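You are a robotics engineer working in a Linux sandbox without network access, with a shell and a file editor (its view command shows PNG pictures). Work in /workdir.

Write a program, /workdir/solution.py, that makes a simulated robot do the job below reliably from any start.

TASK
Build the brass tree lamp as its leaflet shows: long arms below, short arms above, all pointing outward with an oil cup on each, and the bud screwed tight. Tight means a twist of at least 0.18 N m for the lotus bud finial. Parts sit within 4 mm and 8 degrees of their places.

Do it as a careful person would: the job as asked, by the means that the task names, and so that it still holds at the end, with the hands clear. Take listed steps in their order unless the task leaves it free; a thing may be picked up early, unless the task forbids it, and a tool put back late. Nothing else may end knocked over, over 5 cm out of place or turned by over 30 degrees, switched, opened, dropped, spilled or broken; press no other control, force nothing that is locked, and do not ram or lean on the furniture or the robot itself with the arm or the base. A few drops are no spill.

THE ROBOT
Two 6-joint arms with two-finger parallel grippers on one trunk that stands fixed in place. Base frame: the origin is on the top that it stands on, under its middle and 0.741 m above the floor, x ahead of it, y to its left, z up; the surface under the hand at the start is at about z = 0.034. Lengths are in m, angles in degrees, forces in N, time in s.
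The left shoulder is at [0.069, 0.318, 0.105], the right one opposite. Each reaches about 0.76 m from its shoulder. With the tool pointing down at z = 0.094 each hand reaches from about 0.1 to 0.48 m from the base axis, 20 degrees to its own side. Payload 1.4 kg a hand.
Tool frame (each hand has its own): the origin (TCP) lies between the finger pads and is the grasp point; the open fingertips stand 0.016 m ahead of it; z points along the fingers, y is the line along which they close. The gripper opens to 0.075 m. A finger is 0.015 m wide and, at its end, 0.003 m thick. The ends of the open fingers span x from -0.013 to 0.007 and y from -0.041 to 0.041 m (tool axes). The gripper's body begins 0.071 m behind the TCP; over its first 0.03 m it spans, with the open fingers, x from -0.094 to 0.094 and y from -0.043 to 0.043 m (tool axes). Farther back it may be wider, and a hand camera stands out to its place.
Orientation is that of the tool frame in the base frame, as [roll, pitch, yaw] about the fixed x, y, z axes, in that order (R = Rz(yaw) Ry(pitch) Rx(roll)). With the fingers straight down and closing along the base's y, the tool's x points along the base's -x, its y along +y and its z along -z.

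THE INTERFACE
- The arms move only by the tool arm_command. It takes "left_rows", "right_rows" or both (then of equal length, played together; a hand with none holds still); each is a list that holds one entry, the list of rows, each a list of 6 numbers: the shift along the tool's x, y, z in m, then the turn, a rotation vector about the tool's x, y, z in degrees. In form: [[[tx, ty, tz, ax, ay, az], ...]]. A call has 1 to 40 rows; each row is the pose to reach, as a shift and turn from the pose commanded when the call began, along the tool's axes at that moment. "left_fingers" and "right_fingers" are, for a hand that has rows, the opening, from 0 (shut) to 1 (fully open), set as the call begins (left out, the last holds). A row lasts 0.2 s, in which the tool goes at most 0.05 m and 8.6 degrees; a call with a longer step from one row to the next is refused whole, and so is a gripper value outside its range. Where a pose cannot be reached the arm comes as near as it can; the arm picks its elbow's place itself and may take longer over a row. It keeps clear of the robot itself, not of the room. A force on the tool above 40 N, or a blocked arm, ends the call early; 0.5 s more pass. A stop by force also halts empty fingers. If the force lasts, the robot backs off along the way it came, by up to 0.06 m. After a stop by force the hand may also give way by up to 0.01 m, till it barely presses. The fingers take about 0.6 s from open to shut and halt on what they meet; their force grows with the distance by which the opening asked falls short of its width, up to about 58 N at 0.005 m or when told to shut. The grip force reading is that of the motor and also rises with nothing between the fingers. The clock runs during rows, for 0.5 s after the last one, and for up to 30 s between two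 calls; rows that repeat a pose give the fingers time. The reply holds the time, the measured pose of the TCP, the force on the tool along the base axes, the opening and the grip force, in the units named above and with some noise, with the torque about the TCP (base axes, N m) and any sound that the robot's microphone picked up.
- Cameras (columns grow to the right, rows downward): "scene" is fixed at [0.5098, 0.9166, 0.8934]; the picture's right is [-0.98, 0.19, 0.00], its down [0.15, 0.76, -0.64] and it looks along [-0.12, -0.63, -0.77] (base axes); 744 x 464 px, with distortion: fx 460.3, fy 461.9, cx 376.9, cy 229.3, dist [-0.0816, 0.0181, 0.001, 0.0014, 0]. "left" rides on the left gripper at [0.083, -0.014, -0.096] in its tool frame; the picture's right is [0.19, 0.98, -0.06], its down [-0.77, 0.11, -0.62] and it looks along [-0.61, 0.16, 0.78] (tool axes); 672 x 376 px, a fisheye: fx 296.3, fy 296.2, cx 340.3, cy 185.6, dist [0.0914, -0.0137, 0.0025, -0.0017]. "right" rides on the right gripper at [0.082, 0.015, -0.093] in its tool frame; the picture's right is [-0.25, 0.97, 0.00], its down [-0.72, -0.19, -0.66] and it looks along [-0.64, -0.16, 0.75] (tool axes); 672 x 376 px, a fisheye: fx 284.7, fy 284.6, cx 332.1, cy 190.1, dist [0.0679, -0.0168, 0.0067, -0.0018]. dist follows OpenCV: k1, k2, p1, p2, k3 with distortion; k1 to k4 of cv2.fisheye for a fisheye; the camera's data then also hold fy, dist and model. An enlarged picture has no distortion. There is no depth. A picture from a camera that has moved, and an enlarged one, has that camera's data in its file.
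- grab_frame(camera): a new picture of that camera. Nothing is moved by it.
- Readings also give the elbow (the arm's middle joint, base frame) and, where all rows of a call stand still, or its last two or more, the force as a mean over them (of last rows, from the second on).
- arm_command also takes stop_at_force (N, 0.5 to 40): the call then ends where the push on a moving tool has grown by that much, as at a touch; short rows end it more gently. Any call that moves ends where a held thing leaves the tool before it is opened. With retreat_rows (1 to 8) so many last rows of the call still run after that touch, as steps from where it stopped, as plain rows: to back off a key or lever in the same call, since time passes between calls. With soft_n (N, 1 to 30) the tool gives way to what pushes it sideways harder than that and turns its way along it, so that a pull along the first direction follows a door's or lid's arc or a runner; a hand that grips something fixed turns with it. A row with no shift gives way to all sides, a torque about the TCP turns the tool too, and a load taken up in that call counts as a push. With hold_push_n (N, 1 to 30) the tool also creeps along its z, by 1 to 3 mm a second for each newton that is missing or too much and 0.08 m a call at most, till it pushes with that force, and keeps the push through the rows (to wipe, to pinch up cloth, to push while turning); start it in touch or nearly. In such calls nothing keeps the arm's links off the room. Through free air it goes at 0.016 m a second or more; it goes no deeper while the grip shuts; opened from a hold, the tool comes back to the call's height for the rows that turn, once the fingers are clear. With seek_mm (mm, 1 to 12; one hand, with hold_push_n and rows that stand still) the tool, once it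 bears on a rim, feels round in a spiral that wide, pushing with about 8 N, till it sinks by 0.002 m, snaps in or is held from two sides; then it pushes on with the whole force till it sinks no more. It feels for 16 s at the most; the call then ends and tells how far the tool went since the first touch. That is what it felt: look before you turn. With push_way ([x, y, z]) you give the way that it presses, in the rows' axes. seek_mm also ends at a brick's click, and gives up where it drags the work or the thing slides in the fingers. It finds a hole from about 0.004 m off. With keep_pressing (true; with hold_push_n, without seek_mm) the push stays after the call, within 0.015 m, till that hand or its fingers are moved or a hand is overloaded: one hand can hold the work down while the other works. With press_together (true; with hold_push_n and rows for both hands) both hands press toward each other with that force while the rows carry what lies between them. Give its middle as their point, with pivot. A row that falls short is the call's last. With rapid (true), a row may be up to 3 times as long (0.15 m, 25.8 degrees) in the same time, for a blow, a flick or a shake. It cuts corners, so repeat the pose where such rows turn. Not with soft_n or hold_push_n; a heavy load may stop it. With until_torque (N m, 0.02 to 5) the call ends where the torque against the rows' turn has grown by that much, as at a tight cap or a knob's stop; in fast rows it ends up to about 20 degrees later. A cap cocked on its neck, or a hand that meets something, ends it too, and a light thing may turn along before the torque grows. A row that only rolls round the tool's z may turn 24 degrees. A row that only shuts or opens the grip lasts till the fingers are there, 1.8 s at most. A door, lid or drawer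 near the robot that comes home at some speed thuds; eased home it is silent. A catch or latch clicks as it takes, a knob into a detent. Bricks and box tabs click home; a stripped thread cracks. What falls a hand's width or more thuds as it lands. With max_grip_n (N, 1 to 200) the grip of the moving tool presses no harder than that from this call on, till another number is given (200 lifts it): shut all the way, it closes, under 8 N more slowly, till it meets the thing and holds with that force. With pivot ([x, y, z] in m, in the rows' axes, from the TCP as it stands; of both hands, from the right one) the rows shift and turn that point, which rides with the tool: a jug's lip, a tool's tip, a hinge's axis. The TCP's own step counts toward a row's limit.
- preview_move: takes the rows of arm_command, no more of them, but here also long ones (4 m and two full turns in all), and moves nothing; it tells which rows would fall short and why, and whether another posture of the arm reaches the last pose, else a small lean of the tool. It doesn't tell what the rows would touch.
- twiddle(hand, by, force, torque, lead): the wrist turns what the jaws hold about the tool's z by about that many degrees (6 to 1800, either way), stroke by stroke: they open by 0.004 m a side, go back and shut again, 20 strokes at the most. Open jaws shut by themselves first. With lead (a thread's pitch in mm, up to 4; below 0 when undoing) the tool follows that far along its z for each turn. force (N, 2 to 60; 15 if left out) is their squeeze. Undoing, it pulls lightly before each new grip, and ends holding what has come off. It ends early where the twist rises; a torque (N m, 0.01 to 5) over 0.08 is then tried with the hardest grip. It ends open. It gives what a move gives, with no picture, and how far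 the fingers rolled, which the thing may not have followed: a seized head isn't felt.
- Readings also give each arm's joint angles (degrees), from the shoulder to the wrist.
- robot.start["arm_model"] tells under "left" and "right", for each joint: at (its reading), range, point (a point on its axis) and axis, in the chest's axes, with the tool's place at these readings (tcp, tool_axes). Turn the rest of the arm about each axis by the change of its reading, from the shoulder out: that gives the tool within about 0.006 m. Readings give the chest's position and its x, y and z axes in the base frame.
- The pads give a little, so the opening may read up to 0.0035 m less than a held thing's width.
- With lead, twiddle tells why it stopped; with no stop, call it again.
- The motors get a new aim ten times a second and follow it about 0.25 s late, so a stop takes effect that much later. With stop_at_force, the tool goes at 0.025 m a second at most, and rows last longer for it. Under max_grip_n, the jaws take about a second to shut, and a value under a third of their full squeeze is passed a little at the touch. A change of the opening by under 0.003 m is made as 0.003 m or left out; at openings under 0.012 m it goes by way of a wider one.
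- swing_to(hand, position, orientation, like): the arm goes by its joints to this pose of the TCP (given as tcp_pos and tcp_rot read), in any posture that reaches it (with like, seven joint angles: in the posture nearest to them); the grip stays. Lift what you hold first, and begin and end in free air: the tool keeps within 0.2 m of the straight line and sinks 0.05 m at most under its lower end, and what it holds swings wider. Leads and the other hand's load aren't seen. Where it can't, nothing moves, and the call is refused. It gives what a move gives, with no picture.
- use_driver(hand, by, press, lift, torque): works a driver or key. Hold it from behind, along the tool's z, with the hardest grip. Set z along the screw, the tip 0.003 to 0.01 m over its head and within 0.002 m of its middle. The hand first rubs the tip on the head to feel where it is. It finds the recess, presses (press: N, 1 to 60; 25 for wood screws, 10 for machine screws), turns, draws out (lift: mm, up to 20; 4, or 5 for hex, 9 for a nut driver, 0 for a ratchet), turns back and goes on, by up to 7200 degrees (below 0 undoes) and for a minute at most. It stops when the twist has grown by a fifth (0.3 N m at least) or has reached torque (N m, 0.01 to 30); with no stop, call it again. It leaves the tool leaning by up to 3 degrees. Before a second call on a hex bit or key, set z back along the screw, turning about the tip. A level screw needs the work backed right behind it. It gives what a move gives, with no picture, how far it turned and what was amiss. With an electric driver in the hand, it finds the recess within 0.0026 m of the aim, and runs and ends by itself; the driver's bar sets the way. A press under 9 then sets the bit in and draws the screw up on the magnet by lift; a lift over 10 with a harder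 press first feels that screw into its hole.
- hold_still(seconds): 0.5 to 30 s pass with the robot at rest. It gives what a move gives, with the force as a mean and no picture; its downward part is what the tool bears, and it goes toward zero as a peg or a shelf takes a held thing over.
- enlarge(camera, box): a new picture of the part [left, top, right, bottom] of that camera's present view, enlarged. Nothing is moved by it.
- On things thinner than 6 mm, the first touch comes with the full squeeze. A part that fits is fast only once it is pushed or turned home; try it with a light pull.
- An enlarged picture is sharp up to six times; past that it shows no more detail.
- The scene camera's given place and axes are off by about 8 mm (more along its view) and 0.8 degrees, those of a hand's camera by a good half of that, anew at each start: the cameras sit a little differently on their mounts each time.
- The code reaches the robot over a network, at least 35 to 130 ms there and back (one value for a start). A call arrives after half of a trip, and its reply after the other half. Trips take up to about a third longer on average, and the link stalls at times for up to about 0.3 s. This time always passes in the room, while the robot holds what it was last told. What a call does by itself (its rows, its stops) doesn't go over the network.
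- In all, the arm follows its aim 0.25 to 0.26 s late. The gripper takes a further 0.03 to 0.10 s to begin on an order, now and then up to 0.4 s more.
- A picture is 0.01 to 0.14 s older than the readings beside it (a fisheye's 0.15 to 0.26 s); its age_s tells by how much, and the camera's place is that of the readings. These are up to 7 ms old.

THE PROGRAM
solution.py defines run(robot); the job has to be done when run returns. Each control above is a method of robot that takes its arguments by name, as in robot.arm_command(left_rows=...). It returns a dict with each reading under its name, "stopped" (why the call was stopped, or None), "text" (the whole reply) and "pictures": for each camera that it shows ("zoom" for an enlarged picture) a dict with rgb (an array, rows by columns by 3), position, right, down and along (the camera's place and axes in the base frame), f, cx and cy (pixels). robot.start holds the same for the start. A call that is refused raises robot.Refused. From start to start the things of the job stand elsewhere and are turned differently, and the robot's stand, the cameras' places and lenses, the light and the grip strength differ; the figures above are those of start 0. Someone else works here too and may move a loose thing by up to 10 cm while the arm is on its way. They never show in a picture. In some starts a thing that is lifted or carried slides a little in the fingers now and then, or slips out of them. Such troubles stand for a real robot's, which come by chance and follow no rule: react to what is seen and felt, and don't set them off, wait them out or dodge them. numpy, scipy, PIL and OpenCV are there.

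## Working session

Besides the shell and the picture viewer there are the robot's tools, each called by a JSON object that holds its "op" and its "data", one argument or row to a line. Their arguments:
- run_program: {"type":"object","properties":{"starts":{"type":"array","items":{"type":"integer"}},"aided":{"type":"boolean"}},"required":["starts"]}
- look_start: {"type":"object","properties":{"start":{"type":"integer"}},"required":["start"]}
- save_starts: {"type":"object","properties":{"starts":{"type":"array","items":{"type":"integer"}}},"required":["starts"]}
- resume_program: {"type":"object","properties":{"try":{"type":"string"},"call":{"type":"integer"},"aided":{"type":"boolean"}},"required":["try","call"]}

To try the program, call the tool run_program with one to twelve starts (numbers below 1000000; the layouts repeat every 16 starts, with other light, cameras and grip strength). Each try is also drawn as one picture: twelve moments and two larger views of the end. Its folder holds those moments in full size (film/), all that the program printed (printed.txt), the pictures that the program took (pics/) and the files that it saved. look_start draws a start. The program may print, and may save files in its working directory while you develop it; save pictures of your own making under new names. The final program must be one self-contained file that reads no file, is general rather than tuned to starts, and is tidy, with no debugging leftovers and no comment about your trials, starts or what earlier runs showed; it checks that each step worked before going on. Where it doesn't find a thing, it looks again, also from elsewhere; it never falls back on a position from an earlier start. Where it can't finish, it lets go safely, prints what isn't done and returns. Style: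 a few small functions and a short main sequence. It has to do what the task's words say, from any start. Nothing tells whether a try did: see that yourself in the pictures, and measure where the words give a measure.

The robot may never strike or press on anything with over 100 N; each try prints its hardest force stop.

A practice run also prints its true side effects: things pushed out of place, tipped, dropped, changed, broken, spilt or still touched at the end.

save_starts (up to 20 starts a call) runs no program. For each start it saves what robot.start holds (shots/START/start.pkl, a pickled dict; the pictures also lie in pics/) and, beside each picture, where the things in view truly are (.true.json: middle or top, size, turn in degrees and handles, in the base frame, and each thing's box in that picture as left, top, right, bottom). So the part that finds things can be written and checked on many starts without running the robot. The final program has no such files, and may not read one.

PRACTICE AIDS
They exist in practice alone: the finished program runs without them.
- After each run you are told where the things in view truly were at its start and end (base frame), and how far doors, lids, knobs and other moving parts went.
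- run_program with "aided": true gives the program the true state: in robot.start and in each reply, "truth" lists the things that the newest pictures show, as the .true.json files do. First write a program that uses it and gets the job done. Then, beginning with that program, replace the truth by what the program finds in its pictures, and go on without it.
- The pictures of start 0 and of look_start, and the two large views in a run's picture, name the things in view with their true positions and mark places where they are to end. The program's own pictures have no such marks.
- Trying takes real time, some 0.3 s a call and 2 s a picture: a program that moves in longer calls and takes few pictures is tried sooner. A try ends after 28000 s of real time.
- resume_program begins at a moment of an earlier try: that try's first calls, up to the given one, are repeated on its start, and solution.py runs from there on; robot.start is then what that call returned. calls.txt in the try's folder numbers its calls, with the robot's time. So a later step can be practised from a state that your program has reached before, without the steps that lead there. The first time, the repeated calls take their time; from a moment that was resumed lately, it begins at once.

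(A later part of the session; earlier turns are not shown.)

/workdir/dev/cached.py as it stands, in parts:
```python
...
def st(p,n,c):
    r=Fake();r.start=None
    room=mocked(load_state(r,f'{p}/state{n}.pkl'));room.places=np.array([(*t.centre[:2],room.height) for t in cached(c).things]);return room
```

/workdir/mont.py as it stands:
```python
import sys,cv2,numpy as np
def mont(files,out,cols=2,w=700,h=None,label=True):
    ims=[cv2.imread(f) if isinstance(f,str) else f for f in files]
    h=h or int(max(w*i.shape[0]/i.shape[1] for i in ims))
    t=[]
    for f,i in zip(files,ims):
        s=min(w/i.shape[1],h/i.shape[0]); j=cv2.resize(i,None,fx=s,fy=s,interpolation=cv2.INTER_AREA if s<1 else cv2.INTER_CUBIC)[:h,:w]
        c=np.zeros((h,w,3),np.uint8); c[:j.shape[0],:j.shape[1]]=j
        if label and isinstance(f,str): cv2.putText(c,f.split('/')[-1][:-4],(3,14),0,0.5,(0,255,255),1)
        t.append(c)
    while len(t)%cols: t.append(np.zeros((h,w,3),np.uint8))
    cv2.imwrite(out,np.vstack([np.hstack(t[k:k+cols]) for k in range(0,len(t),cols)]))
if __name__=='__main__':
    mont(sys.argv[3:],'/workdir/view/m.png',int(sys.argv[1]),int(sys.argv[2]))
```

```bash
cd /workdir; cat src/20_arm.py; cat dev/trace.py
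```

```text
# ---------------------------------------------------------------- the arms

LINKS = [((0, 0, 0.105), Z), ((0.02, 0, 0), Y), ((0, 0, 0.264), Y),
         ((0.245, 0, 0.06), Y), ((0.074, 0, 0), Z), ((0, 0, 0), X)]
FLANGE = shift([0.1663, 0, -0.044]) @ turn(Y, 90)
LIMITS = np.array([[-145, -88, -71, -88, -88, -118], [145, 118, 85, 88, 88, 118]])
MASSES = [(1, 1.47, (0, 0, 0.132)), (2, 0.98, (0.12, 0, 0.054)), (3, 0.47, (0.06, 0, 0.055)),
          (4, 0.4, (0.035, 0, 0)), (6, 0.7, (-0.04, 0, -0.1))]
WIDEST, FINGERTIP = 0.075, 0.016
FRICTION = np.array([0.2, 0.55, -0.7, 0.55, 0.55, 0.55])
GIVE = np.array([0.18, 0.18, 0.18, 3.3, 4.7, 4.7])  # degrees per N m

# How an arm may differ from its readings: a rigid move, joint zeros, flex per N m, camera bracket.
ERROR_MEAN = np.r_[np.zeros(12), 0, 0.05, 0.055, 0.33, 0.57, 0, np.zeros(6)]
ERROR_SPREAD = np.r_[[15 * MM] * 3, 1.5, 1.5, 0.7, 0.7, 1, 1, 3, 3, 3, 1e-3, 0.02, 0.02, 0.05, 0.1, 1e-3,
                     4 * MM, 4 * MM, 8 * MM, [0.45] * 3]


def link_frames(stand, q):
    """The frames of the six links and of the tool."""
    frames = [stand]
    for i, (offset, axis) in enumerate(LINKS):
        frames.append(frames[-1] @ shift(offset) @ turn(axis, q[..., i]))
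    return frames[1:] + [frames[-1] @ FLANGE]


def joint_angles(stand, T):
    """Inverse kinematics. A pose beyond reach gives an elbow angle outside LIMITS."""
    T = inv(stand) @ T @ inv(FLANGE)
    heading = np.degrees(np.arctan2(T[..., 1, 3], T[..., 0, 3]))
    T = turn(Z, -heading) @ T
    pitch = np.arctan2(-T[..., 2, 0], T[..., 0, 0])
    out = T[..., 0, 3] - 0.02 - 0.074 * np.cos(pitch)
    up = T[..., 2, 3] - 0.105 + 0.074 * np.sin(pitch)
    upper, fore = 0.264, np.hypot(0.245, 0.06)
    bend = np.arccos(np.clip((out**2 + up**2 - upper**2 - fore**2) / (2 * upper * fore), -1, 1))
    shoulder = np.arctan2(out, up) - np.arctan2(fore * np.sin(bend), upper + fore * np.cos(bend))
    elbow = bend - np.arctan2(0.245, 0.06)
    W = turn(Y, -np.degrees(pitch)) @ T
    rest = [shoulder, elbow, pitch - shoulder - elbow,
            np.arctan2(W[..., 1, 0], W[..., 0, 0]), np.arctan2(W[..., 2, 1], W[..., 2, 2])]
    return np.stack([heading, *np.degrees(rest)], -1)


def gravity_torques(frames, masses=MASSES):
    torques = np.zeros(frames[0].shape[:-2] + (6,))
    for link, mass, centre in masses:
        for i, (_, axis) in enumerate(LINKS[:link + 1]):
            lever = (frames[link] @ [*centre, 1] - frames[i][..., 3])[..., :3]
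            moment = np.cross(lever, -9.81 * mass * Z)
            torques[..., i] += (moment * (frames[i][..., :3, :3] @ axis)).sum(-1)
    return torques


def balls(start, end, radius, spacing=1.2):
    """A row of balls (x, y, z, radius), given in mm."""
    count = int(np.ceil(norm(np.subtract(end, start)) / (spacing * radius))) + 1
    return np.c_[np.linspace(start, end, count), np.full(count, radius)] * MM


def moved(T, spheres):
    centres = apply(T, spheres[..., :3])
    return np.concatenate([centres, np.broadcast_to(spheres[..., 3:], centres.shape[:-1] + (1,))], -1)


def finger_balls():
    rows, z = [], 14.3
    while z > -72:
        radius = np.interp(z, [-66, -12, 14.3], [14, 3.6, 1.7])
        heel = np.interp(z, [-66, -43, 16], [-94, -55, -5])
        rows.append(balls((5.5 - radius, radius, z), (heel + radius, radius, z), radius, 1.6))
        z -= 1.7 * radius
    return np.vstack(rows)


FINGER = finger_balls()
PALM = np.vstack([balls((-78, y, -88), (-8, y, -88), 20) for y in (-28, 0, 28)]
                 + [balls((-44, 0, -120), (-44, 0, -175), 36)])
ELBOW = MM * np.array([(x, y, z, 42) for x, z in ((0, 0), (30, 45), (70, 60)) for y in (-30, 30)])
LIMBS = {1: balls((0, 0, 70), (0, 0, 264), 47), 2: np.vstack([ELBOW, balls((105, 0, 58), (245, 0, 60), 43)]),
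         3: balls((74, 0, 62), (74, 0, 62), 42)}
POLE = np.vstack([balls((0, 0, 10), (0, 0, 60), 66), balls((0, 0, 50), (-200, 0, 600), 58)])


class Hand:
    """One arm with its gripper and camera. Poses and joint angles are the true ones, as far as
    the errors of its readings are known."""

    def __init__(self, robot, name):
        self.robot, self.name, self.reply = robot, name, robot.start
        self.stand = shift([0.06, 0.3 if name == "left" else -0.3, 0])
        self.lens = robot.start["pictures"][name]
        self.bracket = inv(self.reading) @ camera_pose(self.lens)
        self.set_errors(ERROR_MEAN)
        self.forget_aim()
        self.opening = self.read("opening")
        self.mate = self.load = self.grip = None
        back = (self.bracket @ [0, 0, -0.014, 1])[:3] / MM
        self.palm = np.vstack([PALM, balls(back, back, 21), balls(back, (-15, 0, -135), 11)])
        self.gaze = balls(back, (0, 0, 0), 12)
        self.base = moved(self.stand, np.vstack(
            [balls((0, 0, 30), (0, 0, 105), 66)]
            + [balls((x, -95, -6), (x, 95, -6), 18) for x in (-26, 0, 26)]))

    def set_errors(self, errors):
        self.errors = errors
        self.mount = self.bracket @ screw(errors[18:])

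    def read(self, name):
        return np.array(self.reply[f"{self.name}_{name}"])

    @property
    def reading(self):
        T = shift(self.read("tcp_pos"))
        T[:3, :3] = Rotation.from_euler("xyz", self.read("tcp_rot"), degrees=True).as_matrix()
        return T

    @property
    def pose(self):
        return self.true_pose(self.reading)

    @property
    def q(self):
        return self.joints(self.pose)

    def tool(self, q):
        return link_frames(self.stand, np.asarray(q, float))[-1]

    def joints(self, T):
        return joint_angles(self.stand, T)

    def bend(self, q):
        """How far the joints truly are from these readings. The rigid part fades at full stretch."""
        frames = link_frames(np.eye(4), q)
        axes = np.stack([T[..., :3, :3] @ axis for T, (_, axis) in zip(frames, LINKS)], -1)
        origins = np.stack([T[..., :3, 3] for T in frames[:6]], -1)
        moves = np.concatenate([np.radians(np.cross(origins, axes, axis=-2)), axes], -2)
        rigid = inv(moves + 1e-9 * np.eye(6)) @ self.errors[:6]
        rigid /= np.abs(rigid / 8.6).max(-1, keepdims=True).clip(1)
        return rigid + self.errors[6:12] + self.errors[12:18] * gravity_torques(frames)

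    def unbent(self, q, rounds=5):
        read = q
        for _ in range(rounds):
            read = (q - self.bend(read)).clip(LIMITS[0] - 4)
        return read

    def true_pose(self, reading):
        q = self.joints(reading)
        return self.tool(q + self.bend(q))

    def slack(self, q):
        """Degrees left to the nearest joint limit, or to the wrist standing over the shoulder."""
        a, b, c = np.moveaxis(np.radians(np.cumsum(q[..., 1:4], -1)), -1, 0)
        wrist = 0.02 + 0.264 * np.sin(a) + 0.245 * np.cos(b) + 0.06 * np.sin(b) + 0.074 * np.cos(c)
        left = np.minimum(np.minimum(q - LIMITS[0], LIMITS[1] - q).min(-1), (wrist - 0.05) * 200)
        read = self.unbent(q[left > 0], 1)
        left[left > 0] = np.minimum(left[left > 0], np.minimum(read - LIMITS[0], LIMITS[1] - read).min(-1))
        return left

    def gripper(self, opening):
        """The balls that cover fingers, palm and camera, in the tool frame."""
        finger = FINGER + [0, opening / 2, 0, 0]
        return np.vstack([finger, finger * [1, -1, 1, 1], self.palm])

    def carried(self):
        """The balls that cover what it holds, in the tool frame."""
        return self.load and moved(inv(self.grip), self.load.shape.balls)

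    def body(self, q, opening, load=None):
        """The balls that cover the gripper, a load and the arm."""
        frames = link_frames(self.stand, q)
        front = self.gripper(opening) if load is None else np.vstack([self.gripper(opening), load])
        return np.concatenate([moved(frames[-1], front)]
                              + [moved(frames[i], limb) for i, limb in LIMBS.items()], -2)

    def bulk(self, q=None):
        """What the other arm has to keep out of: only fingers and load may be approached closely."""
        body = self.body(self.q if q is None else q, self.opening, self.carried())
        body[..., 3] += 0.02 * (body[..., 3] > 0.015)
        return body.reshape(-1, 4)

    def play(self, poses, **options):
        """Run through the poses, one a row."""
        aims = self.tool(self.unbent(self.joints(np.array(poses))) + self.trim)
        aims, self.goal = through([self.aim, *aims], 0.049, 8.5), poses[-1]
        for i in range(0, len(aims), 20):
            self.command(aims[i:i + 20], **options)

    def command(self, aims, **options):
        rows = unscrew(inv(self.aim) @ aims)
        self.reply = self.robot.arm_command(**{f"{self.name}_rows": [rows.tolist()]}, **options)
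        self.mate.reply, self.aim = self.reply, aims[-1]
        if stopped := self.reply["stopped"] or "out of reach" in self.reply["text"]:
            self.forget_aim()
        if thing := self.load:
            thing.pose = self.pose @ inv(self.grip)
            if self.read("opening") < 0.4 * self.opening or "left the tool" in self.reply["text"]:
                self.load, thing.lost = None, True
                raise Setback(f"the {thing.kind} slipped from the fingers")
        if stopped and "torque grew" not in self.reply["text"]:
            raise Setback(f"the {self.name} arm was stopped: {self.reply['stopped'] or 'out of reach'}")

    def forget_aim(self):
        self.goal, self.aim, self.trim, self.aim_known = self.pose, self.reading, np.zeros(6), False

    def anchor(self):
        """Rows count from the last aim, which a stop leaves unknown: set it anew, in free air."""
        if not self.aim_known:
            self.forget_aim()
            with suppress(self.robot.Refused):
                self.reply = self.robot.swing_to(
                    hand=self.name, position=self.read("tcp_pos").tolist(),
                    orientation=self.read("tcp_rot").tolist(), like=self.read("joint angles").tolist())
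                self.aim_known = True

    def sweep(self, goal):
        """Turn all joints evenly to the goal, in rows as long as they may be, and ease in."""
        q = np.linspace(self.joints(self.goal), goal, 200)
        steps = unscrew(inv(self.tool(q[:-1])) @ self.tool(q[1:]))
        effort = np.maximum(norm(steps[:, :3], axis=1) / 0.046, norm(steps[:, 3:], axis=1) / 8)
        total = np.r_[0, np.cumsum(np.maximum(effort, np.abs(q[1] - q[0]).max() / 14))]
        marks = np.linspace(0, total[-1], int(total[-1]) + 2)[1:]
        marks = np.r_[marks[:-1], total[-1] - marks[0] * np.array([0.3, 0, 0])]
        self.play(self.tool(np.stack([np.interp(marks, total, a) for a in q.T], -1)))

    def follow(self, route):
        self.anchor()
        self.trim = np.zeros(6)
        for goal in route:
            self.sweep(goal)

    def glide(self, *goals, tremble=True):
        """Go straight from goal to goal, and shake off the joints' friction with a fading tremble."""
        poses = through([self.goal, *goals], 0.01, 5)
        swings = np.linspace(1, 0, 8) * (-1)**np.arange(8) if tremble else [0]
        self.play([*poses, *self.tool(self.joints(poses[-1]) + np.outer(swings, FRICTION))])

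    def settle(self, goal):
        """Glide to a goal in free air, and make up for the sag under the load."""
        for gain in (0.9, 0.6, 0.4, 0.3):
            self.glide(goal)
            if not 0.8 * MM < norm((self.pose - goal)[:3, 3]) < 0.015:
                break
            self.trim = self.trim + gain * (self.joints(goal) - self.q)

    def press(self, poses, force):
        """Run through the poses while bearing down, and go on bearing down."""
        self.play(poses, hold_push_n=force, push_way=(-self.aim[2, :3]).tolist(), keep_pressing=True)

    def relax(self):
        """Stop pushing."""
        self.play([self.pose])

    def set_fingers(self, opening, **options):
        self.command(np.array([self.aim]), **{f"{self.name}_fingers": min(opening / WIDEST, 1)},
                     **options)
        self.opening = float(self.read("opening"))

    def enlarge(self, box):
        return self.robot.enlarge(camera=self.name, box=[int(v) for v in box])["pictures"]["zoom"]

    def look(self, points):
        """A picture enlarged round the points."""
        height, width = self.lens["rgb"].shape[:2]
        rays = unit(apply(inv(self.pose @ self.mount), points))
        angle = np.arccos(rays[:, 2:])
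        pixels = (unit(rays[:, :2]) * angle * (1 + self.lens["dist"][0] * angle**2)
                  * self.lens["f"] + [self.lens["cx"], self.lens["cy"]])
        half = np.clip(np.ptp(pixels, axis=0).max() / 2 + 18, 45, 150)
        centre = np.clip((pixels.min(0) + pixels.max(0)) / 2, half, [width - half, height - half])
        return View(self, self.enlarge([*centre - half, *centre + half]))

    def look_round(self):
        """All that the camera sees beyond the fingers, pieced together from enlarged pictures."""
        wide = dict(rgb=np.zeros((600, 1400, 3), np.uint8), f=480, cx=700, cy=460)
        for left in (50, 382, 216):
            tile = self.enlarge([left, 0, left + 240, 240])
            k = wide["f"] / tile["f"]
            M = np.array([[k, 0, wide["cx"] - k * tile["cx"]], [0, k, wide["cy"] - k * tile["cy"]]])
            cv2.warpAffine(tile["rgb"], M, (1400, 600), wide["rgb"], borderMode=cv2.BORDER_TRANSPARENT)
        return View(self, {**tile, **wide})
LOG=open('log.txt','w');T0=time.time();NPIC=[0];NFIT=[0]
def log(*a): print('%4.0f'%(time.time()-T0),*a,file=LOG,flush=True)
_vinit=View.__init__
def vinit(self,hand,picture): _vinit(self,hand,picture);self.picture=picture
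View.__init__=vinit
_fit=fit
def pack(t): return (t.kind,t.pose,t.shape.size)
def fit(spreads,views,others=(),sizes=0,at_odds=False):
    if sys._getframe(1).f_code.co_name=='fit_guess': return _fit(spreads,views,others,sizes)
    pre=[(pack(t),s) for t,s in spreads.items()]
    _fit(spreads,views,others,sizes,at_odds);NFIT[0]+=1
    vs=[dict(name=v.hand.name,rgb=cv2.imencode('.png',v.rgb)[1],f=v.f,centre=v.centre,pose=v.pose,opening=v.opening,other_arm=v.other_arm,hand=(v.hand.mount,v.hand.palm,v.hand.grey,v.hand.table_hue)) for v in views]
    pickle.dump((pre,[(t.pose,t.quality) for t in spreads],[pack(t) for t in others if t not in spreads],vs),open(f'fit{NFIT[0]}.pkl','wb'))
    log(f'  fit{NFIT[0]}',*[f'{t.kind} q{t.quality:.2f} {np.round((t.pose-p[1])[:3,3]*1e3,1)} {np.round(unscrew(t.pose@inv(p[1]))[3:],1)}' for t,(p,_) in zip(spreads,pre)])
def traced(f):
    def g(*a,**k):
        log(f.__name__,*[getattr(x,'name',None) or getattr(x,'kind','') for x in a if hasattr(x,'name') or hasattr(x,'kind')])
        return f(*a,**k)
    return g
for _n in 'pick hand_over insert put_down drag screw_down review_lamp inspect look_about shelve first_look'.split():
    if _n in globals(): globals()[_n]=traced(globals()[_n])
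_glide=Hand.glide
def glide(self,*goals,**k):
    _glide(self,*goals,**k);c=sys._getframe(1).f_code.co_name
    log('    glide',c,np.round((self.pose-goals[-1])[:3,3]*1e3,1),np.round(unscrew(self.pose@inv(goals[-1]))[3:],1),'z%.1f'%(self.pose[2,3]*1e3),'F',self.read('ft_force'),'T',self.read('torque'))
Hand.glide=glide
_sf=Hand.set_fingers
def sf(self,o,**k): _sf(self,o,**k);log('    fingers',self.name,'%.1f -> %.1f'%(o*1e3,self.opening*1e3),self.read('grip_force'),'F',self.read('ft_force'))
Hand.set_fingers=sf
_cmd=Hand.command
def cmd(self,aims,**k):
    try: _cmd(self,aims,**k)
    finally:
        extra=[l for l in self.reply['text'].split('\n') if l and not l.startswith(('left_','right_','time_s','chest','left joints','right joints'))]
        if extra: log('    TEXT',extra,self.q.round(1).tolist(),self.mate.q.round(1).tolist())
Hand.command=cmd
_setback=Setback.__init__
def sbi(self,*a): _setback(self,*a);log('SETBACK',*a)
Setback.__init__=sbi
_work=work;NW=[0,0]
def work(room):
    NW[0]+=1;NW[1]+=room.failures>0
    if room.things: save_state(room,f'state{NW[0]}.pkl')
    log('WORK',NW[0],'t',room.hands[0].reply.get('time_s'),'cpu %.0f'%time.process_time(),'MB',__import__('resource').getrusage(0).ru_maxrss//1024)
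    if NW[1]>22 or NW[0]>60: room.failures=99;raise Setback('dev limit')
    return _work(room)

_rake=rake
def rake(hand,space,poses,force):
    _p=hand.press;t0=(poses[0]@shift(FINGERTIP*Z))[:3,3]
    log('    rake from h %.1f'%((t0[2]-space.room.height)*1e3),np.round((poses[10]-poses[0])[:2,3]*1e3),np.round((poses[-1]-poses[0])[:2,3]*1e3),hand.joints(poses[0]).round(0))
    def p(some,f):
        _p(some,f);T=hand.pose@shift(FINGERTIP*Z);G=some[-1]@shift(FINGERTIP*Z)
        log('      tip',np.round((T[:3,3]-t0)*1e3),'err',np.round((T-G)[:3,3]*1e3,1),np.round(unscrew(T@inv(G))[3:],1),'F',hand.read('ft_force'),'gap %.0f'%(1e3*space.clearance(hand.body(hand.q,0))))
    hand.press=p
    try: _rake(hand,space,poses,force)
    finally: del hand.press
```

```bash
cd /workdir; cat src/80_plan.py; cat dev/cached.py; cat dev/fits.py
```

```text
# ---------------------------------------------------------------- choosing grips

TAKE, RELEASE = 12 * MM, 7 * MM
HAND_OVER = 4
ALL_ROUND = np.arange(0, 360, 15)

# The leaflet's steps. A kind goes on a carrier so many mm out and up, at these angles. It clears
# the carrier when `depth` mm above its seat, and fits it closely over the last `snug` mm.
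Step = namedtuple("Step", "kind carrier out up angles depth snug")
STEPS = [Step("large cross", "foot", 0, 66, [0], 118, 79),
         Step("long arm", "large cross", 19, 22, [0, 90, 180, 270], 21, 21),
         Step("cup", "long arm", 88, 28, [0], 12, 11),
         Step("spacer", "foot", 0, 88, [0], 96, 57),
         Step("small cross", "foot", 0, 147, [45], 37, 22),
         Step("short arm", "small cross", 16.8, 22, [0, 90, 180, 270], 21, 21),
         Step("cup", "short arm", 54, 28, [0], 12, 11),
         Step("bud", "small cross", 0, 30, [0], 7, 7)]


def arm_pinches(curve, straights):
    """By collar, tenon or dish, by the tube's sides, and across it where it is too straight to roll."""
    pinches = [(0, 6.5, Y, 10, 4, 0), (0, 4.5, X, 10, 3.7, 0.3), (0, -12, X, 8, 3.7, 1)]
    pinches += [(curve(1)[0], 26.5, turn(Z, angle)[:3, 1], 21, 4, 12) for angle in range(0, 180, 20)]
    for t, angle in [*product(straights, [90]), *product([0.3, 0.45, 0.65], [0]), *product(straights[:2], [-35, 35])]:
        x, _, z = curve(t)
        line = turn(unit(curve(t, 1)), angle)[:3, 1]
        pinches.append((x, z, line, 10, 3.7 + 2.5 * t if angle == 90 else 7, x / 40 + 0.4 * bool(angle)))
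    return pinches


# At full stretch the fingers are nearly level, and a cup can only be had by its slanting wall.
LEVEL, WALL_SLANT = range(104, 134, 3), 14
BY_WALL = [(10.5, 23, side * turn(Y, -dip)[:3, 2], 21, 0, 50 - dip / 2, -90 - dip)
           for side in (1, -1) for dip in (25, 30, 35, 40, 50)]

# From these sides, the hand's camera sees nothing of the bud but its fluted end.
END_ON = range(200, 241)

# Where each kind may be pinched: x and z of the spot, the line of closing, the width there and how
# far the fingertips pass the spot (all in mm), how poor a hold that gives, and perhaps from where.
PINCHES = {
    "large cross": [(0, 12, Y, 54.5, 7, 0), (21, 12, Y, 16.4, 5, 0.8)],
    "small cross": [(0, 12, Y, 50, 7, 0), (19, 12, Y, 16.4, 5, 0.5)],
    "long arm": arm_pinches(LONG_ARM, [0.31, 0.45, 0.68]),
    "short arm": arm_pinches(SHORT_ARM, [0.13, 0.5, 0.7]),
    "cup": [(0, 26, Y, 43, 9, 0), (0, 2, Y, 23, 5, 3), (0, 28, Y, 43, 6, 1, *LEVEL), *BY_WALL],
    "spacer": [(0, 29.5, Y, 34, 10, 0), (0, 53, Y, 25, 6, 0.3), (0, 6, Y, 25, 6, 0.5),
               *[(0, 54, turn(X, roll)[:3, 1], 30, 12, 1 + abs(roll), *LEVEL) for roll in (0, 12, -12, 24, -24)]],
    "bud": [(0, z, Y, width, overlap, cost + 3 * (angle in END_ON), angle) for angle in range(0, 360, 10)
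            for z, width, overlap, cost in ((41, 30.5, 8, 0.3), (8, 20, 6, 0))]}


def symmetries(kind):
    return turn(Z, [0] if "arm" in kind else ALL_ROUND[::6] if "cross" in kind else ALL_ROUND)


def way_up(hand, T, height):
    """Tool poses that lead up. Far out, where the arm has no reach to spare, it swings as a whole."""
    heights = np.linspace(0, height, 4)[1:, None]
    side = np.cross(T[..., None, :3, 3] - hand.stand[:3, 3], Z)
    swing = unit(side) * heights * np.interp(norm(side, axis=-1, keepdims=True), [0.5, 0.62], [0, 90])
    ways = screw(np.concatenate([0 * swing, swing], -1)) @ T[..., None, :, :]
    ways[..., :3, 3] = T[..., None, :3, 3] + heights * Z
    return ways


def way_out(hand, T):
    """Tool poses that lead from a grip out to free air: back along the fingers, then up."""
    back = T[..., None, :, :] @ shift(np.outer([0, -0.012, -0.025], Z))
    return np.concatenate([back, way_up(hand, back[..., -1, :, :], 0.05)], -3)


def pokes(space, points):
    """Free tool poses, leaning every way they can, with the tips of the shut fingers on some of the points."""
    found, good = [], []
    for _ in range(60):
        angles = RNG.uniform([0, 110, 0], [360, 180, 360], (5000, 3))
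        if good:
            angles[:1000] = RNG.normal(RNG.choice(good, 1000), 8)
        heading, tilt, roll = angles.T
        poses = shift(RNG.choice(points, 5000)) @ turn(Z, heading) @ turn(Y, tilt) @ turn(Z, roll) @ shift(-FINGERTIP * Z)
        free = np.isfinite(effort(space, poses[:, None], 0))
        found, good = [*found, *poses[free]], [*good, *angles[free]]
        if len(found) > 800:
            break
    return np.reshape(found, (-1, 4, 4))


@cache
def all_grips(kind, shape):
    """The tool poses in a part's frame, by symmetry and pinch, that meet it nowhere else, with
    their widths and costs."""
    found = []
    for x, z, line, width, overlap, cost, *angles in PINCHES[kind]:
        width *= shape.size
        for way in (line, -line)[:1 if len(symmetries(kind)) > 4 else 2]:
            spot = shift(np.array([x, 0, z]) * MM * shape.size)
            spot[:3, :3] = Rotation.align_vectors(way, Y)[0].as_matrix()
            for grip in spot @ turn(Y, angles or np.arange(0, 360, 10)) @ shift([-1.2 * MM, 0, overlap * MM - FINGERTIP]):
                along, across, ahead = apply(inv(grip), shape.skin).T / MM
                across = across[(ahead < 17) & (along < 6.5) & (along > 0.85 * ahead - 19.5)
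                                & (np.abs(across) < width / 2 + 12)]
                if np.ptp(across) < width + 1.5:
                    middle = (across.min() + across.max()) / 2
                    found.append((grip @ shift(middle * MM * Y), round(np.ptp(across)) * MM, cost))
    grips, widths, costs = map(np.array, zip(*found))
    return symmetries(kind)[:, None] @ grips, widths, costs


def effort(space, ways, openings):
    """A cost for each way of the tool, which grows near obstacles and joint limits."""
    q = space.hand.joints(ways)
    slack = space.hand.slack(q).min(-1)
    gaps, openings = np.where(slack > 2, 1.0, 0), np.broadcast_to(openings, slack.shape)
    for step, opening in product(range(q.shape[-2]), np.unique(openings)):
        some = (gaps > MM) & (openings == opening)
        gaps[some] = np.minimum(gaps[some], space.gap(q[some][:, step], opening))
    return np.where(gaps > MM, 3 * MM / gaps.clip(MM) + 5 / slack.clip(2), np.inf)


def apart(hand, grip, width, grips, widths):
    """Which grips of the other hand leave this one room, on the same thing."""
    def padded(hand, opening):
        spheres = hand.gripper(opening)
        return spheres + np.outer(spheres[:, 3] > 0.015, [0, 0, 0, 0.012])

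    others = np.array([padded(hand.mate, w + TAKE) for w in widths])
    return ball_gap(moved(grips, others), moved(grip, padded(hand, width + RELEASE))) > 4 * MM


class Plan:
    """What it costs each hand to bring a step's part from each grip to one of the seats."""

    def __init__(self, room, step, seats):
        self.room, self.kind, self.seats = room, step.kind, seats
        self.depth, self.snug = step.depth * MM * room.size, step.snug * MM * room.size
        self.mouth = shift(("arm" not in step.kind) * self.depth * Z)
        self.grips, self.widths, self.costs = all_grips(step.kind, room.shapes[step.kind])
        self.direct = {hand: self.seating(hand, self.grips, self.widths).min((0, 1)) + self.costs
                       for hand in room.hands}
        self.to_go = {hand: self.via_mate(hand) for hand in room.hands}
        self.least = min(map(np.min, self.direct.values()))

    def seating(self, hand, grips, widths):
        """The cost of setting the part on each seat, with each grip; more where the camera is blind to it."""
        seated = np.array([carrier.pose @ place @ grips for carrier, place in self.seats])
        down = shift(np.outer(np.arange(self.depth + 0.015, 0.005, -0.025), Z)) @ seated[..., None, :, :]
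        space, widths = Space(self.room, hand, alone=True), np.broadcast_to(widths, seated.shape[:-2])
        costs = effort(space, np.concatenate([way_out(hand, seated), down], -3), widths + RELEASE)
        able = np.isfinite(costs)
        costs[able] = np.maximum(costs[able], effort(space, down[able], widths[able] - 5 * MM))
        ends = (down[..., 0, :, :] @ hand.mount)[able], (seated @ inv(grips) @ self.mouth)[able]
        gaze = np.linspace(*ends, 20, axis=1)[:, :-6, :, 3] * [1, 1, 1, 6 * MM]
        costs[able] += 0.8 * (space.clearance(gaze) < 0)
        return costs

    def via_mate(self, hand):
        costs = np.minimum(self.direct[hand], 2 * HAND_OVER + self.direct[hand].min())
        costs = np.minimum(costs, 3 * HAND_OVER + self.direct[hand.mate].min())
        for i in np.argsort(self.direct[hand.mate])[:8:2]:
            free = apart(hand.mate, self.grips[0, i], self.widths[i], self.grips, self.widths).any(0)
            costs[free] = np.minimum(costs[free], HAND_OVER + self.direct[hand.mate][i])
        return costs


def best_pick(room, thing, to_go=None):
    """The cost, hand, grip and width of the best way to take up a part; after failures, another."""
    (grips, widths, holds), options = all_grips(thing.kind, room.shapes[thing.kind]), []
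    for hand in room.hands:
        ways = np.concatenate([way_out(hand, thing.pose @ grips), way_up(hand, thing.pose @ grips, 0.07)], -3)
        costs = (effort(Space(room, hand, -2 * MM, alone=True), ways, widths + TAKE) + 0.2 * holds
                 + (to_go[hand] if to_go else 0) + 0.4 * room.failures * RNG.random(len(holds)))
        costs += 3 * (Space(room, hand, without=[thing]).clearance(moved(thing.pose @ grips, hand.gaze)) < 0)
        best = np.unravel_index(costs.argmin(), costs.shape)
        options.append((costs[best], hand, grips[best], widths[best[1]]))
    return min(options, key=first)


def free_seats(room, step):
    taken = [(t.seat[0], t.seat[1][:2].tolist()) for t in room.lamp if t.kind == step.kind]
    return [(carrier, place) for carrier in room.lamp if carrier.kind == step.carrier
            for place in turn(Z, step.angles) @ shift(np.array([step.out, 0, step.up]) * MM * room.size)
            if (carrier, place[:2].tolist()) not in taken]
from mock import *
exec(open('/workdir/dev/prelude.py').read())
def cached(f):
    r=Fake();r.start=None
    return mocked(restore(r,f))
def state(run,n):
    r=Fake();r.start=None
    room=mocked(load_state(r,f'/workdir/runs/{run}/state{n}.pkl'))
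    room.places=np.array([(*t.centre[:2],room.height) for t in cached(run.split('start')[1]).things]) if os.path.exists(f"/workdir/cache/{run.split('start')[1]}.pkl") else None
    return room
def st(p,n,c):
    r=Fake();r.start=None
    room=mocked(load_state(r,f'{p}/state{n}.pkl'));room.places=np.array([(*t.centre[:2],room.height) for t in cached(c).things]);return room
"""python3 fits.py RUN n1 n2 ... [-full]: overlays of traced fits"""
from off import *
BASE=make_shapes()
def thing(p): return Thing(p[0],BASE[p[0]].sized(p[2]),p[1])
def loadfit(run,n):
    pre,post,others,vs=pickle.load(open(glob.glob(f'/workdir/runs/{run}/fit{n}.pkl')[0],'rb'))
    views=[]
    for d in vs:
        v=View.__new__(View);h=Hand.__new__(Hand);h.mount,h.palm,h.grey,h.table_hue=d['hand'];h.name=d['name']
        v.__dict__.update(d,hand=h,rgb=cv2.imdecode(d['rgb'],1));views.append(v)
    return {thing(p):s for p,s in pre},post,[thing(p) for p in others],views
if __name__=='__main__':
    full='-full' in sys.argv;ims=[]
    for a in sys.argv[1:]:
        if a[0]=='-': continue
        if '_' in a: run=a;continue
        sp,post,others,views=loadfit(run,a)
        if '-refit' in sys.argv:
            pre=[t.pose for t in sp];fit(sp,views,others)
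            print(a,*[f'{t.kind} q{t.quality:.2f} {(t.pose-p)[:3,3]*1e3} {unscrew(t.pose@inv(p))[3:]}' for t,p in zip(sp,pre)],*[unscrew(inv(v.pose)@v.fitted)*[1e3,1e3,1e3,1,1,1] for v in views[1:]])
        else:
            for t,(T,q) in zip(sp,post): t.pose=T
        for v in views:
            im=overlay(v,[] if '-bare' in sys.argv else list(sp),others,crop=not full,size=480);cv2.putText(im,f'{a} {v.hand.name}',(4,16),0,.6,(255,255,255),2);ims.append(im)
    show(ims,min(len(ims),4),480)
```

```bash
cd /workdir; cat src/87_clear.py; cat src/88_screw.py
```

```text
# ---------------------------------------------------------------- bringing parts within easy reach

MIDDLE = 0.33 * X


def ease(room, thing, points):
    """How well places suit a thing. The lamp is best between the arms; a part at half an arm's
    reach, away from lamp, trunk, blocks and shelf."""
    def distance(place, enough=1):
        return norm((points - place)[..., :2], axis=-1).clip(0, enough)

    radius = np.minimum(*[distance(hand.stand[:3, 3]) for hand in room.hands])
    if thing.kind == "foot":
        return -distance(MIDDLE) - 2 * (0.32 - radius).clip(0)
    blocks = sum(distance(block.centre, 0.2) for block in room.blocks)
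    return (distance(room.lamp[0].centre, 0.25) + distance(0, 0.25) + 0.4 * blocks
            - (np.abs(radius - 0.38) - 0.08).clip(0) - (points @ room.ahead - room.edge + 0.12).clip(0))


def put_down(room, hand, away_from=-Z):
    """Lay the held part, as flat as the grip allows, on a spot that stays free and easy to get at."""
    thing, count = hand.load, 4000
    places = (RNG.dirichlet([1, 1], count)[..., None] * RNG.choice(room.places, (count, 2))).sum(1)
    rest, tilts = RNG.integers(0, 2, count), RNG.choice([0, 0, 15, 40, 80], count)
    poses = (turn(Z, RNG.uniform(0, 360, count)) @ turn(Y, tilts) @ turn(Z, RNG.uniform(0, 360, count))
             @ np.array([*rests(thing.kind, thing.shape)])[rest] @ shift(-thing.shape.bounds[:3]))
    poses = shift(places - np.outer(apply(poses, thing.shape.hull)[..., 2].min(1), Z)) @ poses
    later = bare(room, STEPS)
    later.things += room.loose
    space = Space(later, hand, -2 * MM, alone=True)
    gaps = space.clearance(moved(poses, thing.shape.balls + [0, 0, 0, 0.01]))
    costs = (effort(space, way_out(hand, poses @ hand.grip), hand.opening + TAKE) + np.where(gaps > 0, 0, np.inf)
             - 60 * gaps - 30 * ease(room, thing, places) - 40 * norm(places - away_from, axis=1).clip(0, 0.2)
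             + 10 * rest * ("arm" not in thing.kind) + tilts * (0.5 - 10 * gaps))
    if np.isinf(costs.min()):
        raise Setback(f"the {thing.kind} cannot be laid down as it is held")
    reach(room, hand, poses[costs.argmin()] @ hand.grip)
    let_go(hand, hand.opening + TAKE)
    sight(room, [hand], {thing: level(thing, 3 * MM, 4, MM, 2)})


def touches(thing, hand, poses):
    """The way in which the shut fingers bear on a thing when lowered from each pose; 0 if they miss
    it, and less on an arm's dish, where they may tip it up."""
    tips, skin = hand.gripper(0)[hand.gripper(0)[:, 2] > -0.03], thing.skin
    firm = np.interp(thing.shape.skin[:, 2:] * ("arm" in thing.kind), [0.022, 0.029, 0.031], [1, 0.8, 0])
    tree, normals = cKDTree(skin), np.zeros((len(poses), 3))
    for depth in np.arange(9, 0, -1) * MM:
        centres = apply(poses, tips[:, :3]) - depth * Z
        gaps, nearest = tree.query(centres, distance_upper_bound=8 * MM)
        closest = np.arange(len(poses)), (gaps - tips[:, 3]).argmin(1)
        met = (gaps - tips[:, 3])[closest] < 0.5 * MM
        normals[met] = unit(skin[nearest[closest][met]] - centres[closest][met]) * firm[nearest[closest][met]]
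    return normals


def raked(hand, starts, way):
    """Tool poses along a way. As they come nearer, the fingers rear up about their tips."""
    tips = starts[..., None, :, :] @ shift(FINGERTIP * Z)
    nearer = (way * unit((hand.stand - tips)[..., :3, 3])).sum(-1, keepdims=True).clip(0, 0.1)
    rearing = 350 * nearer * np.cross(tips[..., 2, :3], Z)
    return shift(way) @ tips @ screw(np.concatenate([0 * rearing, rearing], -1)) @ shift(-FINGERTIP * Z)


def strokes(room, hand, thing, ways):
    """For each way of a thing, how surely a fingertip on it draws it along, and from which tool pose."""
    space, past = (Space(room, hand, -2 * MM, without, alone=True) for without in ([], [thing]))
    starts = pokes(space, thing.cloud[thing.shape.cloud[:, 2] < (0.025 if "arm" in thing.kind else 0.035)] + 6 * MM * Z)
    starts = starts[np.isfinite(effort(space, way_up(hand, starts, 0.05), 0)
                                + effort(past, shift(-6 * MM * Z) @ starts[:, None], 0))]
    normals = np.array([touches(thing, hand, shift(3.5 * MM * off) @ starts) for off in (X, Y, -X, -Y)])
    for way in ways:
        pulls = unit(0.6 * unit(way[[1, -1]] - way[[0, -2]]) - Z)
        sure = np.interp(normals @ pulls.T, [0.5, 0.9], [0.3, 1]).prod(0).min(1)
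        best = np.argsort(-sure)[:80]
        poses = raked(hand, starts[best], way[::-2] - 6 * MM * Z)
        costs = effort(past, np.concatenate([poses, way_up(hand, poses[:, 0], 0.05)], 1), 0)
        yield max(zip(sure[best] / (1 + costs / 10), starts[best]), key=first, default=(0, None))


def best_stroke(room, thing):
    """The likely gain in ease, the hand, the tool's start and the way, in two legs, of the best
    stroke. An end that grazes the shelf just swings aside."""
    legs = turn(Z, RNG.uniform(0, 360, (1500, 2)))[..., :3, 0] * RNG.uniform(MM, 0.011, (1500, 2, 1))
    ways, roomy = np.cumsum(legs.repeat(10, 1), 1), copy(room)
    roomy.edge += 0.025 * ("arm" in thing.kind)
    gains = ease(room, thing, thing.centre + ways[:, -1]) - ease(room, thing, thing.centre) - norm(legs, axis=2).sum(1)
    outline = moved(thing.pose, thing.shape.balls[::len(thing.shape.balls) // 150 + 1])
    gaps = Space(roomy, room.hands[0], without=[thing]).clearance(moved(shift(ways), outline))
    gains = (gaps.min(1) > 0) * (gains + gaps[:, -1] - 0.02 + 0.01 * room.failures * (thing.kind in PARTS))
    best = np.argsort(-gains)[np.arange(min(30, int(np.sum(gains > 0)**0.5)))**2]
    for i in best[:12 * (thing.kind in PARTS)]:
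        gains[i] += 0.1 * handy(room, Thing(thing.kind, thing.shape, shift(ways[i, -1]) @ thing.pose))
    return max(((sure * gains[i], hand, start, ways[i]) for hand in room.hands
                for i, (sure, start) in zip(best, strokes(room, hand, thing, ways[best]))), key=first, default=[0])


def rake(hand, space, poses, force):
    """Bear down along the poses, with the soft joints wound up so that the wrist does not sink.
    Where a slip to the table would bring the gripper down on something, go in short steps and check."""
    hand.glide(poses[0], tremble=False)
    trim, poses = hand.trim, through([*[poses[0]] * 5, *poses], 7 * MM, 5)
    drop = (poses[0] @ shift(FINGERTIP * Z))[2, 3] - space.floor
    risky = space.clearance(hand.body(hand.joints(shift(-drop * Z) @ poses[5:]), 0)) < 0
    for some in np.split(poses, 5 + np.flatnonzero(risky)[::2]):
        if space.clearance(hand.body(hand.joints(some[-1] @ inv(hand.goal) @ hand.pose), 0)) < -2 * MM:
            break
        weight = 6, (force + 2.5) / 9.81, FINGERTIP * Z
        hand.trim = trim + GIVE * gravity_torques(link_frames(hand.stand, hand.joints(some)), [weight])
        hand.press(some, force)
    hand.trim = trim


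def drag(room, thing, hand, start, way):
    """Press a fingertip on the thing and draw it over the table."""
    travel(room, hand.mate, PARKED)
    hand.set_fingers(0)
    travel(room, hand, hand.joints(way_up(hand, start, 0.05)[-1]))
    spot = inv(thing.pose) @ start
    glimpse(room, hand, thing, 2)
    hand.settle(start := shift((thing.pose @ spot - start)[:3, 3]) @ start)
    try:
        rake(hand, Space(room, hand, without=[thing]), raked(hand, start, np.vstack([0 * Z, way]) - 6 * MM * Z),
             8 if thing.kind == "foot" else 2)
    finally:
        for part in room.lamp if thing.kind == "foot" else [thing]:
            part.pose, part.lost = shift((hand.pose - start)[:3, 3] * [1, 1, 0]) @ part.pose, part is thing
        hand.glide(way_up(hand, hand.goal, 0.055)[-1])
        hand.forget_aim()


def shelve(room, thing):
    """Carry or drag a thing to an easier place, or else one of those that are in the way."""
    foot = room.lamp[0]
    goal = MIDDLE if thing is foot else nearest_hand(room, thing.centre).stand[:3, 3]
    way, more = unit((thing.centre - goal) * [1, 1, 0]), 0.01 * room.failures + 0.08 * (thing is foot)
    before = thing.centre - 0.08 * way
    near = {part: norm(part.centre - before) for part in room.loose if part is not thing}
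    things = [thing] + [part for part in sorted(near, key=near.get) if near[part] < 0.12 + more]
    if thing is not foot and abs(np.cross(foot.centre - goal, way)[2]) < 0.08 + more:
        things.insert(1, foot)
    crowded = thing is not foot and np.isfinite(best_pick(bare(room, []), thing)[0])
    for may_drag, other in product([False, True] if crowded else [True], things):
        if other is not foot and (hold := best_pick(room, other))[0] < np.inf:
            pick(room, other, *hold[1:])
            return put_down(room, hold[1], before)
        if may_drag and (stroke := best_stroke(room, other))[0] > MM:
            return drag(room, other, *stroke[1:])
    if foot in things[1:] and room.failures == 2:
        return shelve(room, foot)
    thing.lost = room.failures % 2 == 1
    raise Setback(f"no hand reaches the {thing.kind}")


def bare(room, steps):
    """The room as it would be without the loose parts, and with these steps done."""
    later = copy(room)
    later.things = [thing for thing in room.things if thing not in room.loose]
    for step in steps:
        for seat in free_seats(later, step):
            later.things.append(Thing(step.kind, room.shapes[step.kind], seat[0].pose @ seat[1], seat))
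    return later


def next_seats(room, step):
    """The free seats, or only the one that its neighbours would make hard to reach."""
    seats, costs = free_seats(room, step), []
    for i in range(-len(seats), 0):
        last = bare(room, [step])
        seat = last.things.pop(i).seat
        costs.append(Plan(last, step, [seat]).least)
    return seats if max(costs) < 2.5 else [seats[np.argmax(costs)]]


def handy(room, thing):
    """Whether a hand would get at a part even when the lamp has grown up to it."""
    last = max(i for i, step in enumerate(STEPS) if step.kind == thing.kind)
    return np.isfinite(best_pick(bare(room, STEPS[:last + 1]), thing)[0])


def hemmed_in(room):
    """The things to move before building on: the bare foot if an arm's base crowds it, else parts."""
    if len(room.lamp) == 1 and ease(room, room.lamp[0], room.lamp[0].centre) < -0.38:
        return room.lamp
    for thing in room.loose:
        thing.handy = thing.handy or handy(room, thing)
    return [thing for thing in room.loose if not thing.handy]
# ---------------------------------------------------------------- screwing the bud down

SNUG, TIGHT = 0.1, 0.33  # N m


def turning_arc(room, hand, bud):
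    """Tool poses, in the foot's frame, that turn the bud through a wide arc with a steep grip."""
    space, arcs = Space(room, hand, without=[bud], alone=True), []
    for tilt in range(20, 55, 5):
        grips = (turn(Z, np.arange(720, 0, -2)) @ shift(215 * MM * room.size * Z)
                 @ turn(Y, 180 - tilt) @ shift(3 * MM * X))
        runs = ndimage.label(effort(space, room.lamp[0].pose @ grips[:, None], 0.05) < 1.2)[0]
        arcs += [(min(np.sum(runs == k), 45) - tilt / 5, grips[runs == k][:60]) for k in set(runs) - {0}]
    if not arcs:
        raise Setback("no hand can turn the bud")
    return max(arcs, key=first)[1]


def hold_down(room, hand, mate_at):
    """Press on the foot with the shut fingers, so that the lamp does not turn along."""
    space = Space(room, hand, alone=True, mate_at=mate_at)
    poses = pokes(space, apply(room.lamp[0].pose, loft(ROUND, [(60, 23)])[0] * MM * room.size))
    costs = effort(space, way_out(hand, poses), 0) + 2 * poses[:, 2, 2]
    if np.isinf(costs).all():
        raise Setback("no hand can hold the foot")
    hand.set_fingers(0)
    reach(room, hand, poses[costs.argmin()])
    hand.press([hand.goal] * 12, 10)
    hand.forget_aim()


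def twist(hand, arc, gently):
    """One stroke. Gives the twist that the bud has borne."""
    hand.glide(arc[0])
    hand.set_fingers(0)
    if hand.opening < 0.02:
        raise Setback("the fingers missed the bud")
    helix, twists = shift(np.outer(np.linspace(0, -1.5 * MM, len(arc)), Z)) @ arc, [0, 0]
    if gently:
        for pose in helix:
            hand.play([pose])
            twists.append(hand.read("torque")[2])
            if min(twists[-2:]) > TIGHT:
                break
    else:
        hand.play(helix[2::3], until_torque=SNUG)
        twists = [SNUG * bool(hand.reply["stopped"])]
    hand.set_fingers(hand.opening + TAKE)
    hand.anchor()
    hand.play(arc[norm(arc - hand.pose, axis=(1, 2)).argmin()::-3])
    return min(twists[-2:])


def screw_down(room):
    foot, bud = room.lamp[0], next(thing for thing in room.lamp if thing.kind == "bud")
    hand, (cross, place), borne = nearest_hand(room, bud.centre), bud.seat, 0
    grips = turning_arc(room, hand, bud)
    travel(room, hand, PARKED)
    hold_down(room, hand.mate, hand.joints(foot.pose @ grips[::8]))
    try:
        hand.set_fingers(WIDEST)
        travel(room, hand, hand.joints(foot.pose @ grips[0]))
        for count in range(60):
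            if count % 6 == 0:
                sight(room, [hand], {bud: level(bud, 2 * MM, 0.1, 0.5 * MM, 0.3)})
            borne = twist(hand, shift((bud.centre - foot.centre) * [1, 1, 0]) @ foot.pose @ grips, borne >= SNUG)
            place[2, 3] = max(place[2, 3] - len(grips) / 180 * MM, 23 * MM * room.size)
            bud.pose[2, 3] = (cross.pose @ place)[2, 3]
            if borne > TIGHT:
                return borne
        raise Setback("the bud does not come tight")
    finally:
        hand.set_fingers(WIDEST)
        let_go(hand.mate, 0)
```

```bash
cd /workdir/dev; export OMP_NUM_THREADS=1; python3 fits.py 049_start64 176 177 -full; cd ..; python3 mont.py 2 700 runs/049_start64/film/08_1776s.png runs/049_start64/film/09_2184s.png; ls view; cd dev; timeout 200 python3 - <<E
from cached import *
room=st('/workdir/runs/049_start64',24,16)
for t in room.things: print(t.kind,(t.centre*1e3).round(0),bool(t.seat),getattr(t,'handy',None))
E
```

```text
a.png
m.png
m0.png
m1.png
m2.png
m3.png
s0.png
foot [350. 277.  87.] False False
small block [317. -27.  12.] False False
large block [636. 338.  13.] False False
cup [313. 222. 199.] True False
cup [329. 375. 121.] True False
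cup [368. 175. 121.] True False
spacer [350. 279. 112.] True False
cup [248. 260. 121.] True False
cup [436. 309.  15.] False False
cup [406. 238. 199.] True False
cup [391. 335. 199.] True False
cup [449. 294. 121.] True False
short arm [315. 302. 168.] True False
long arm [361. 214.  91.] True False
short arm [326. 241. 168.] True False
bud [193. 246.  15.] False False
long arm [410. 287.  90.] True False
long arm [287. 266.  91.] True False
short arm [386. 252. 168.] True False
small cross [352. 278. 148.] True False
large cross [349. 275.  71.] True False
long arm [336. 336.  91.] True False
short arm [377. 316. 168.] True False
```

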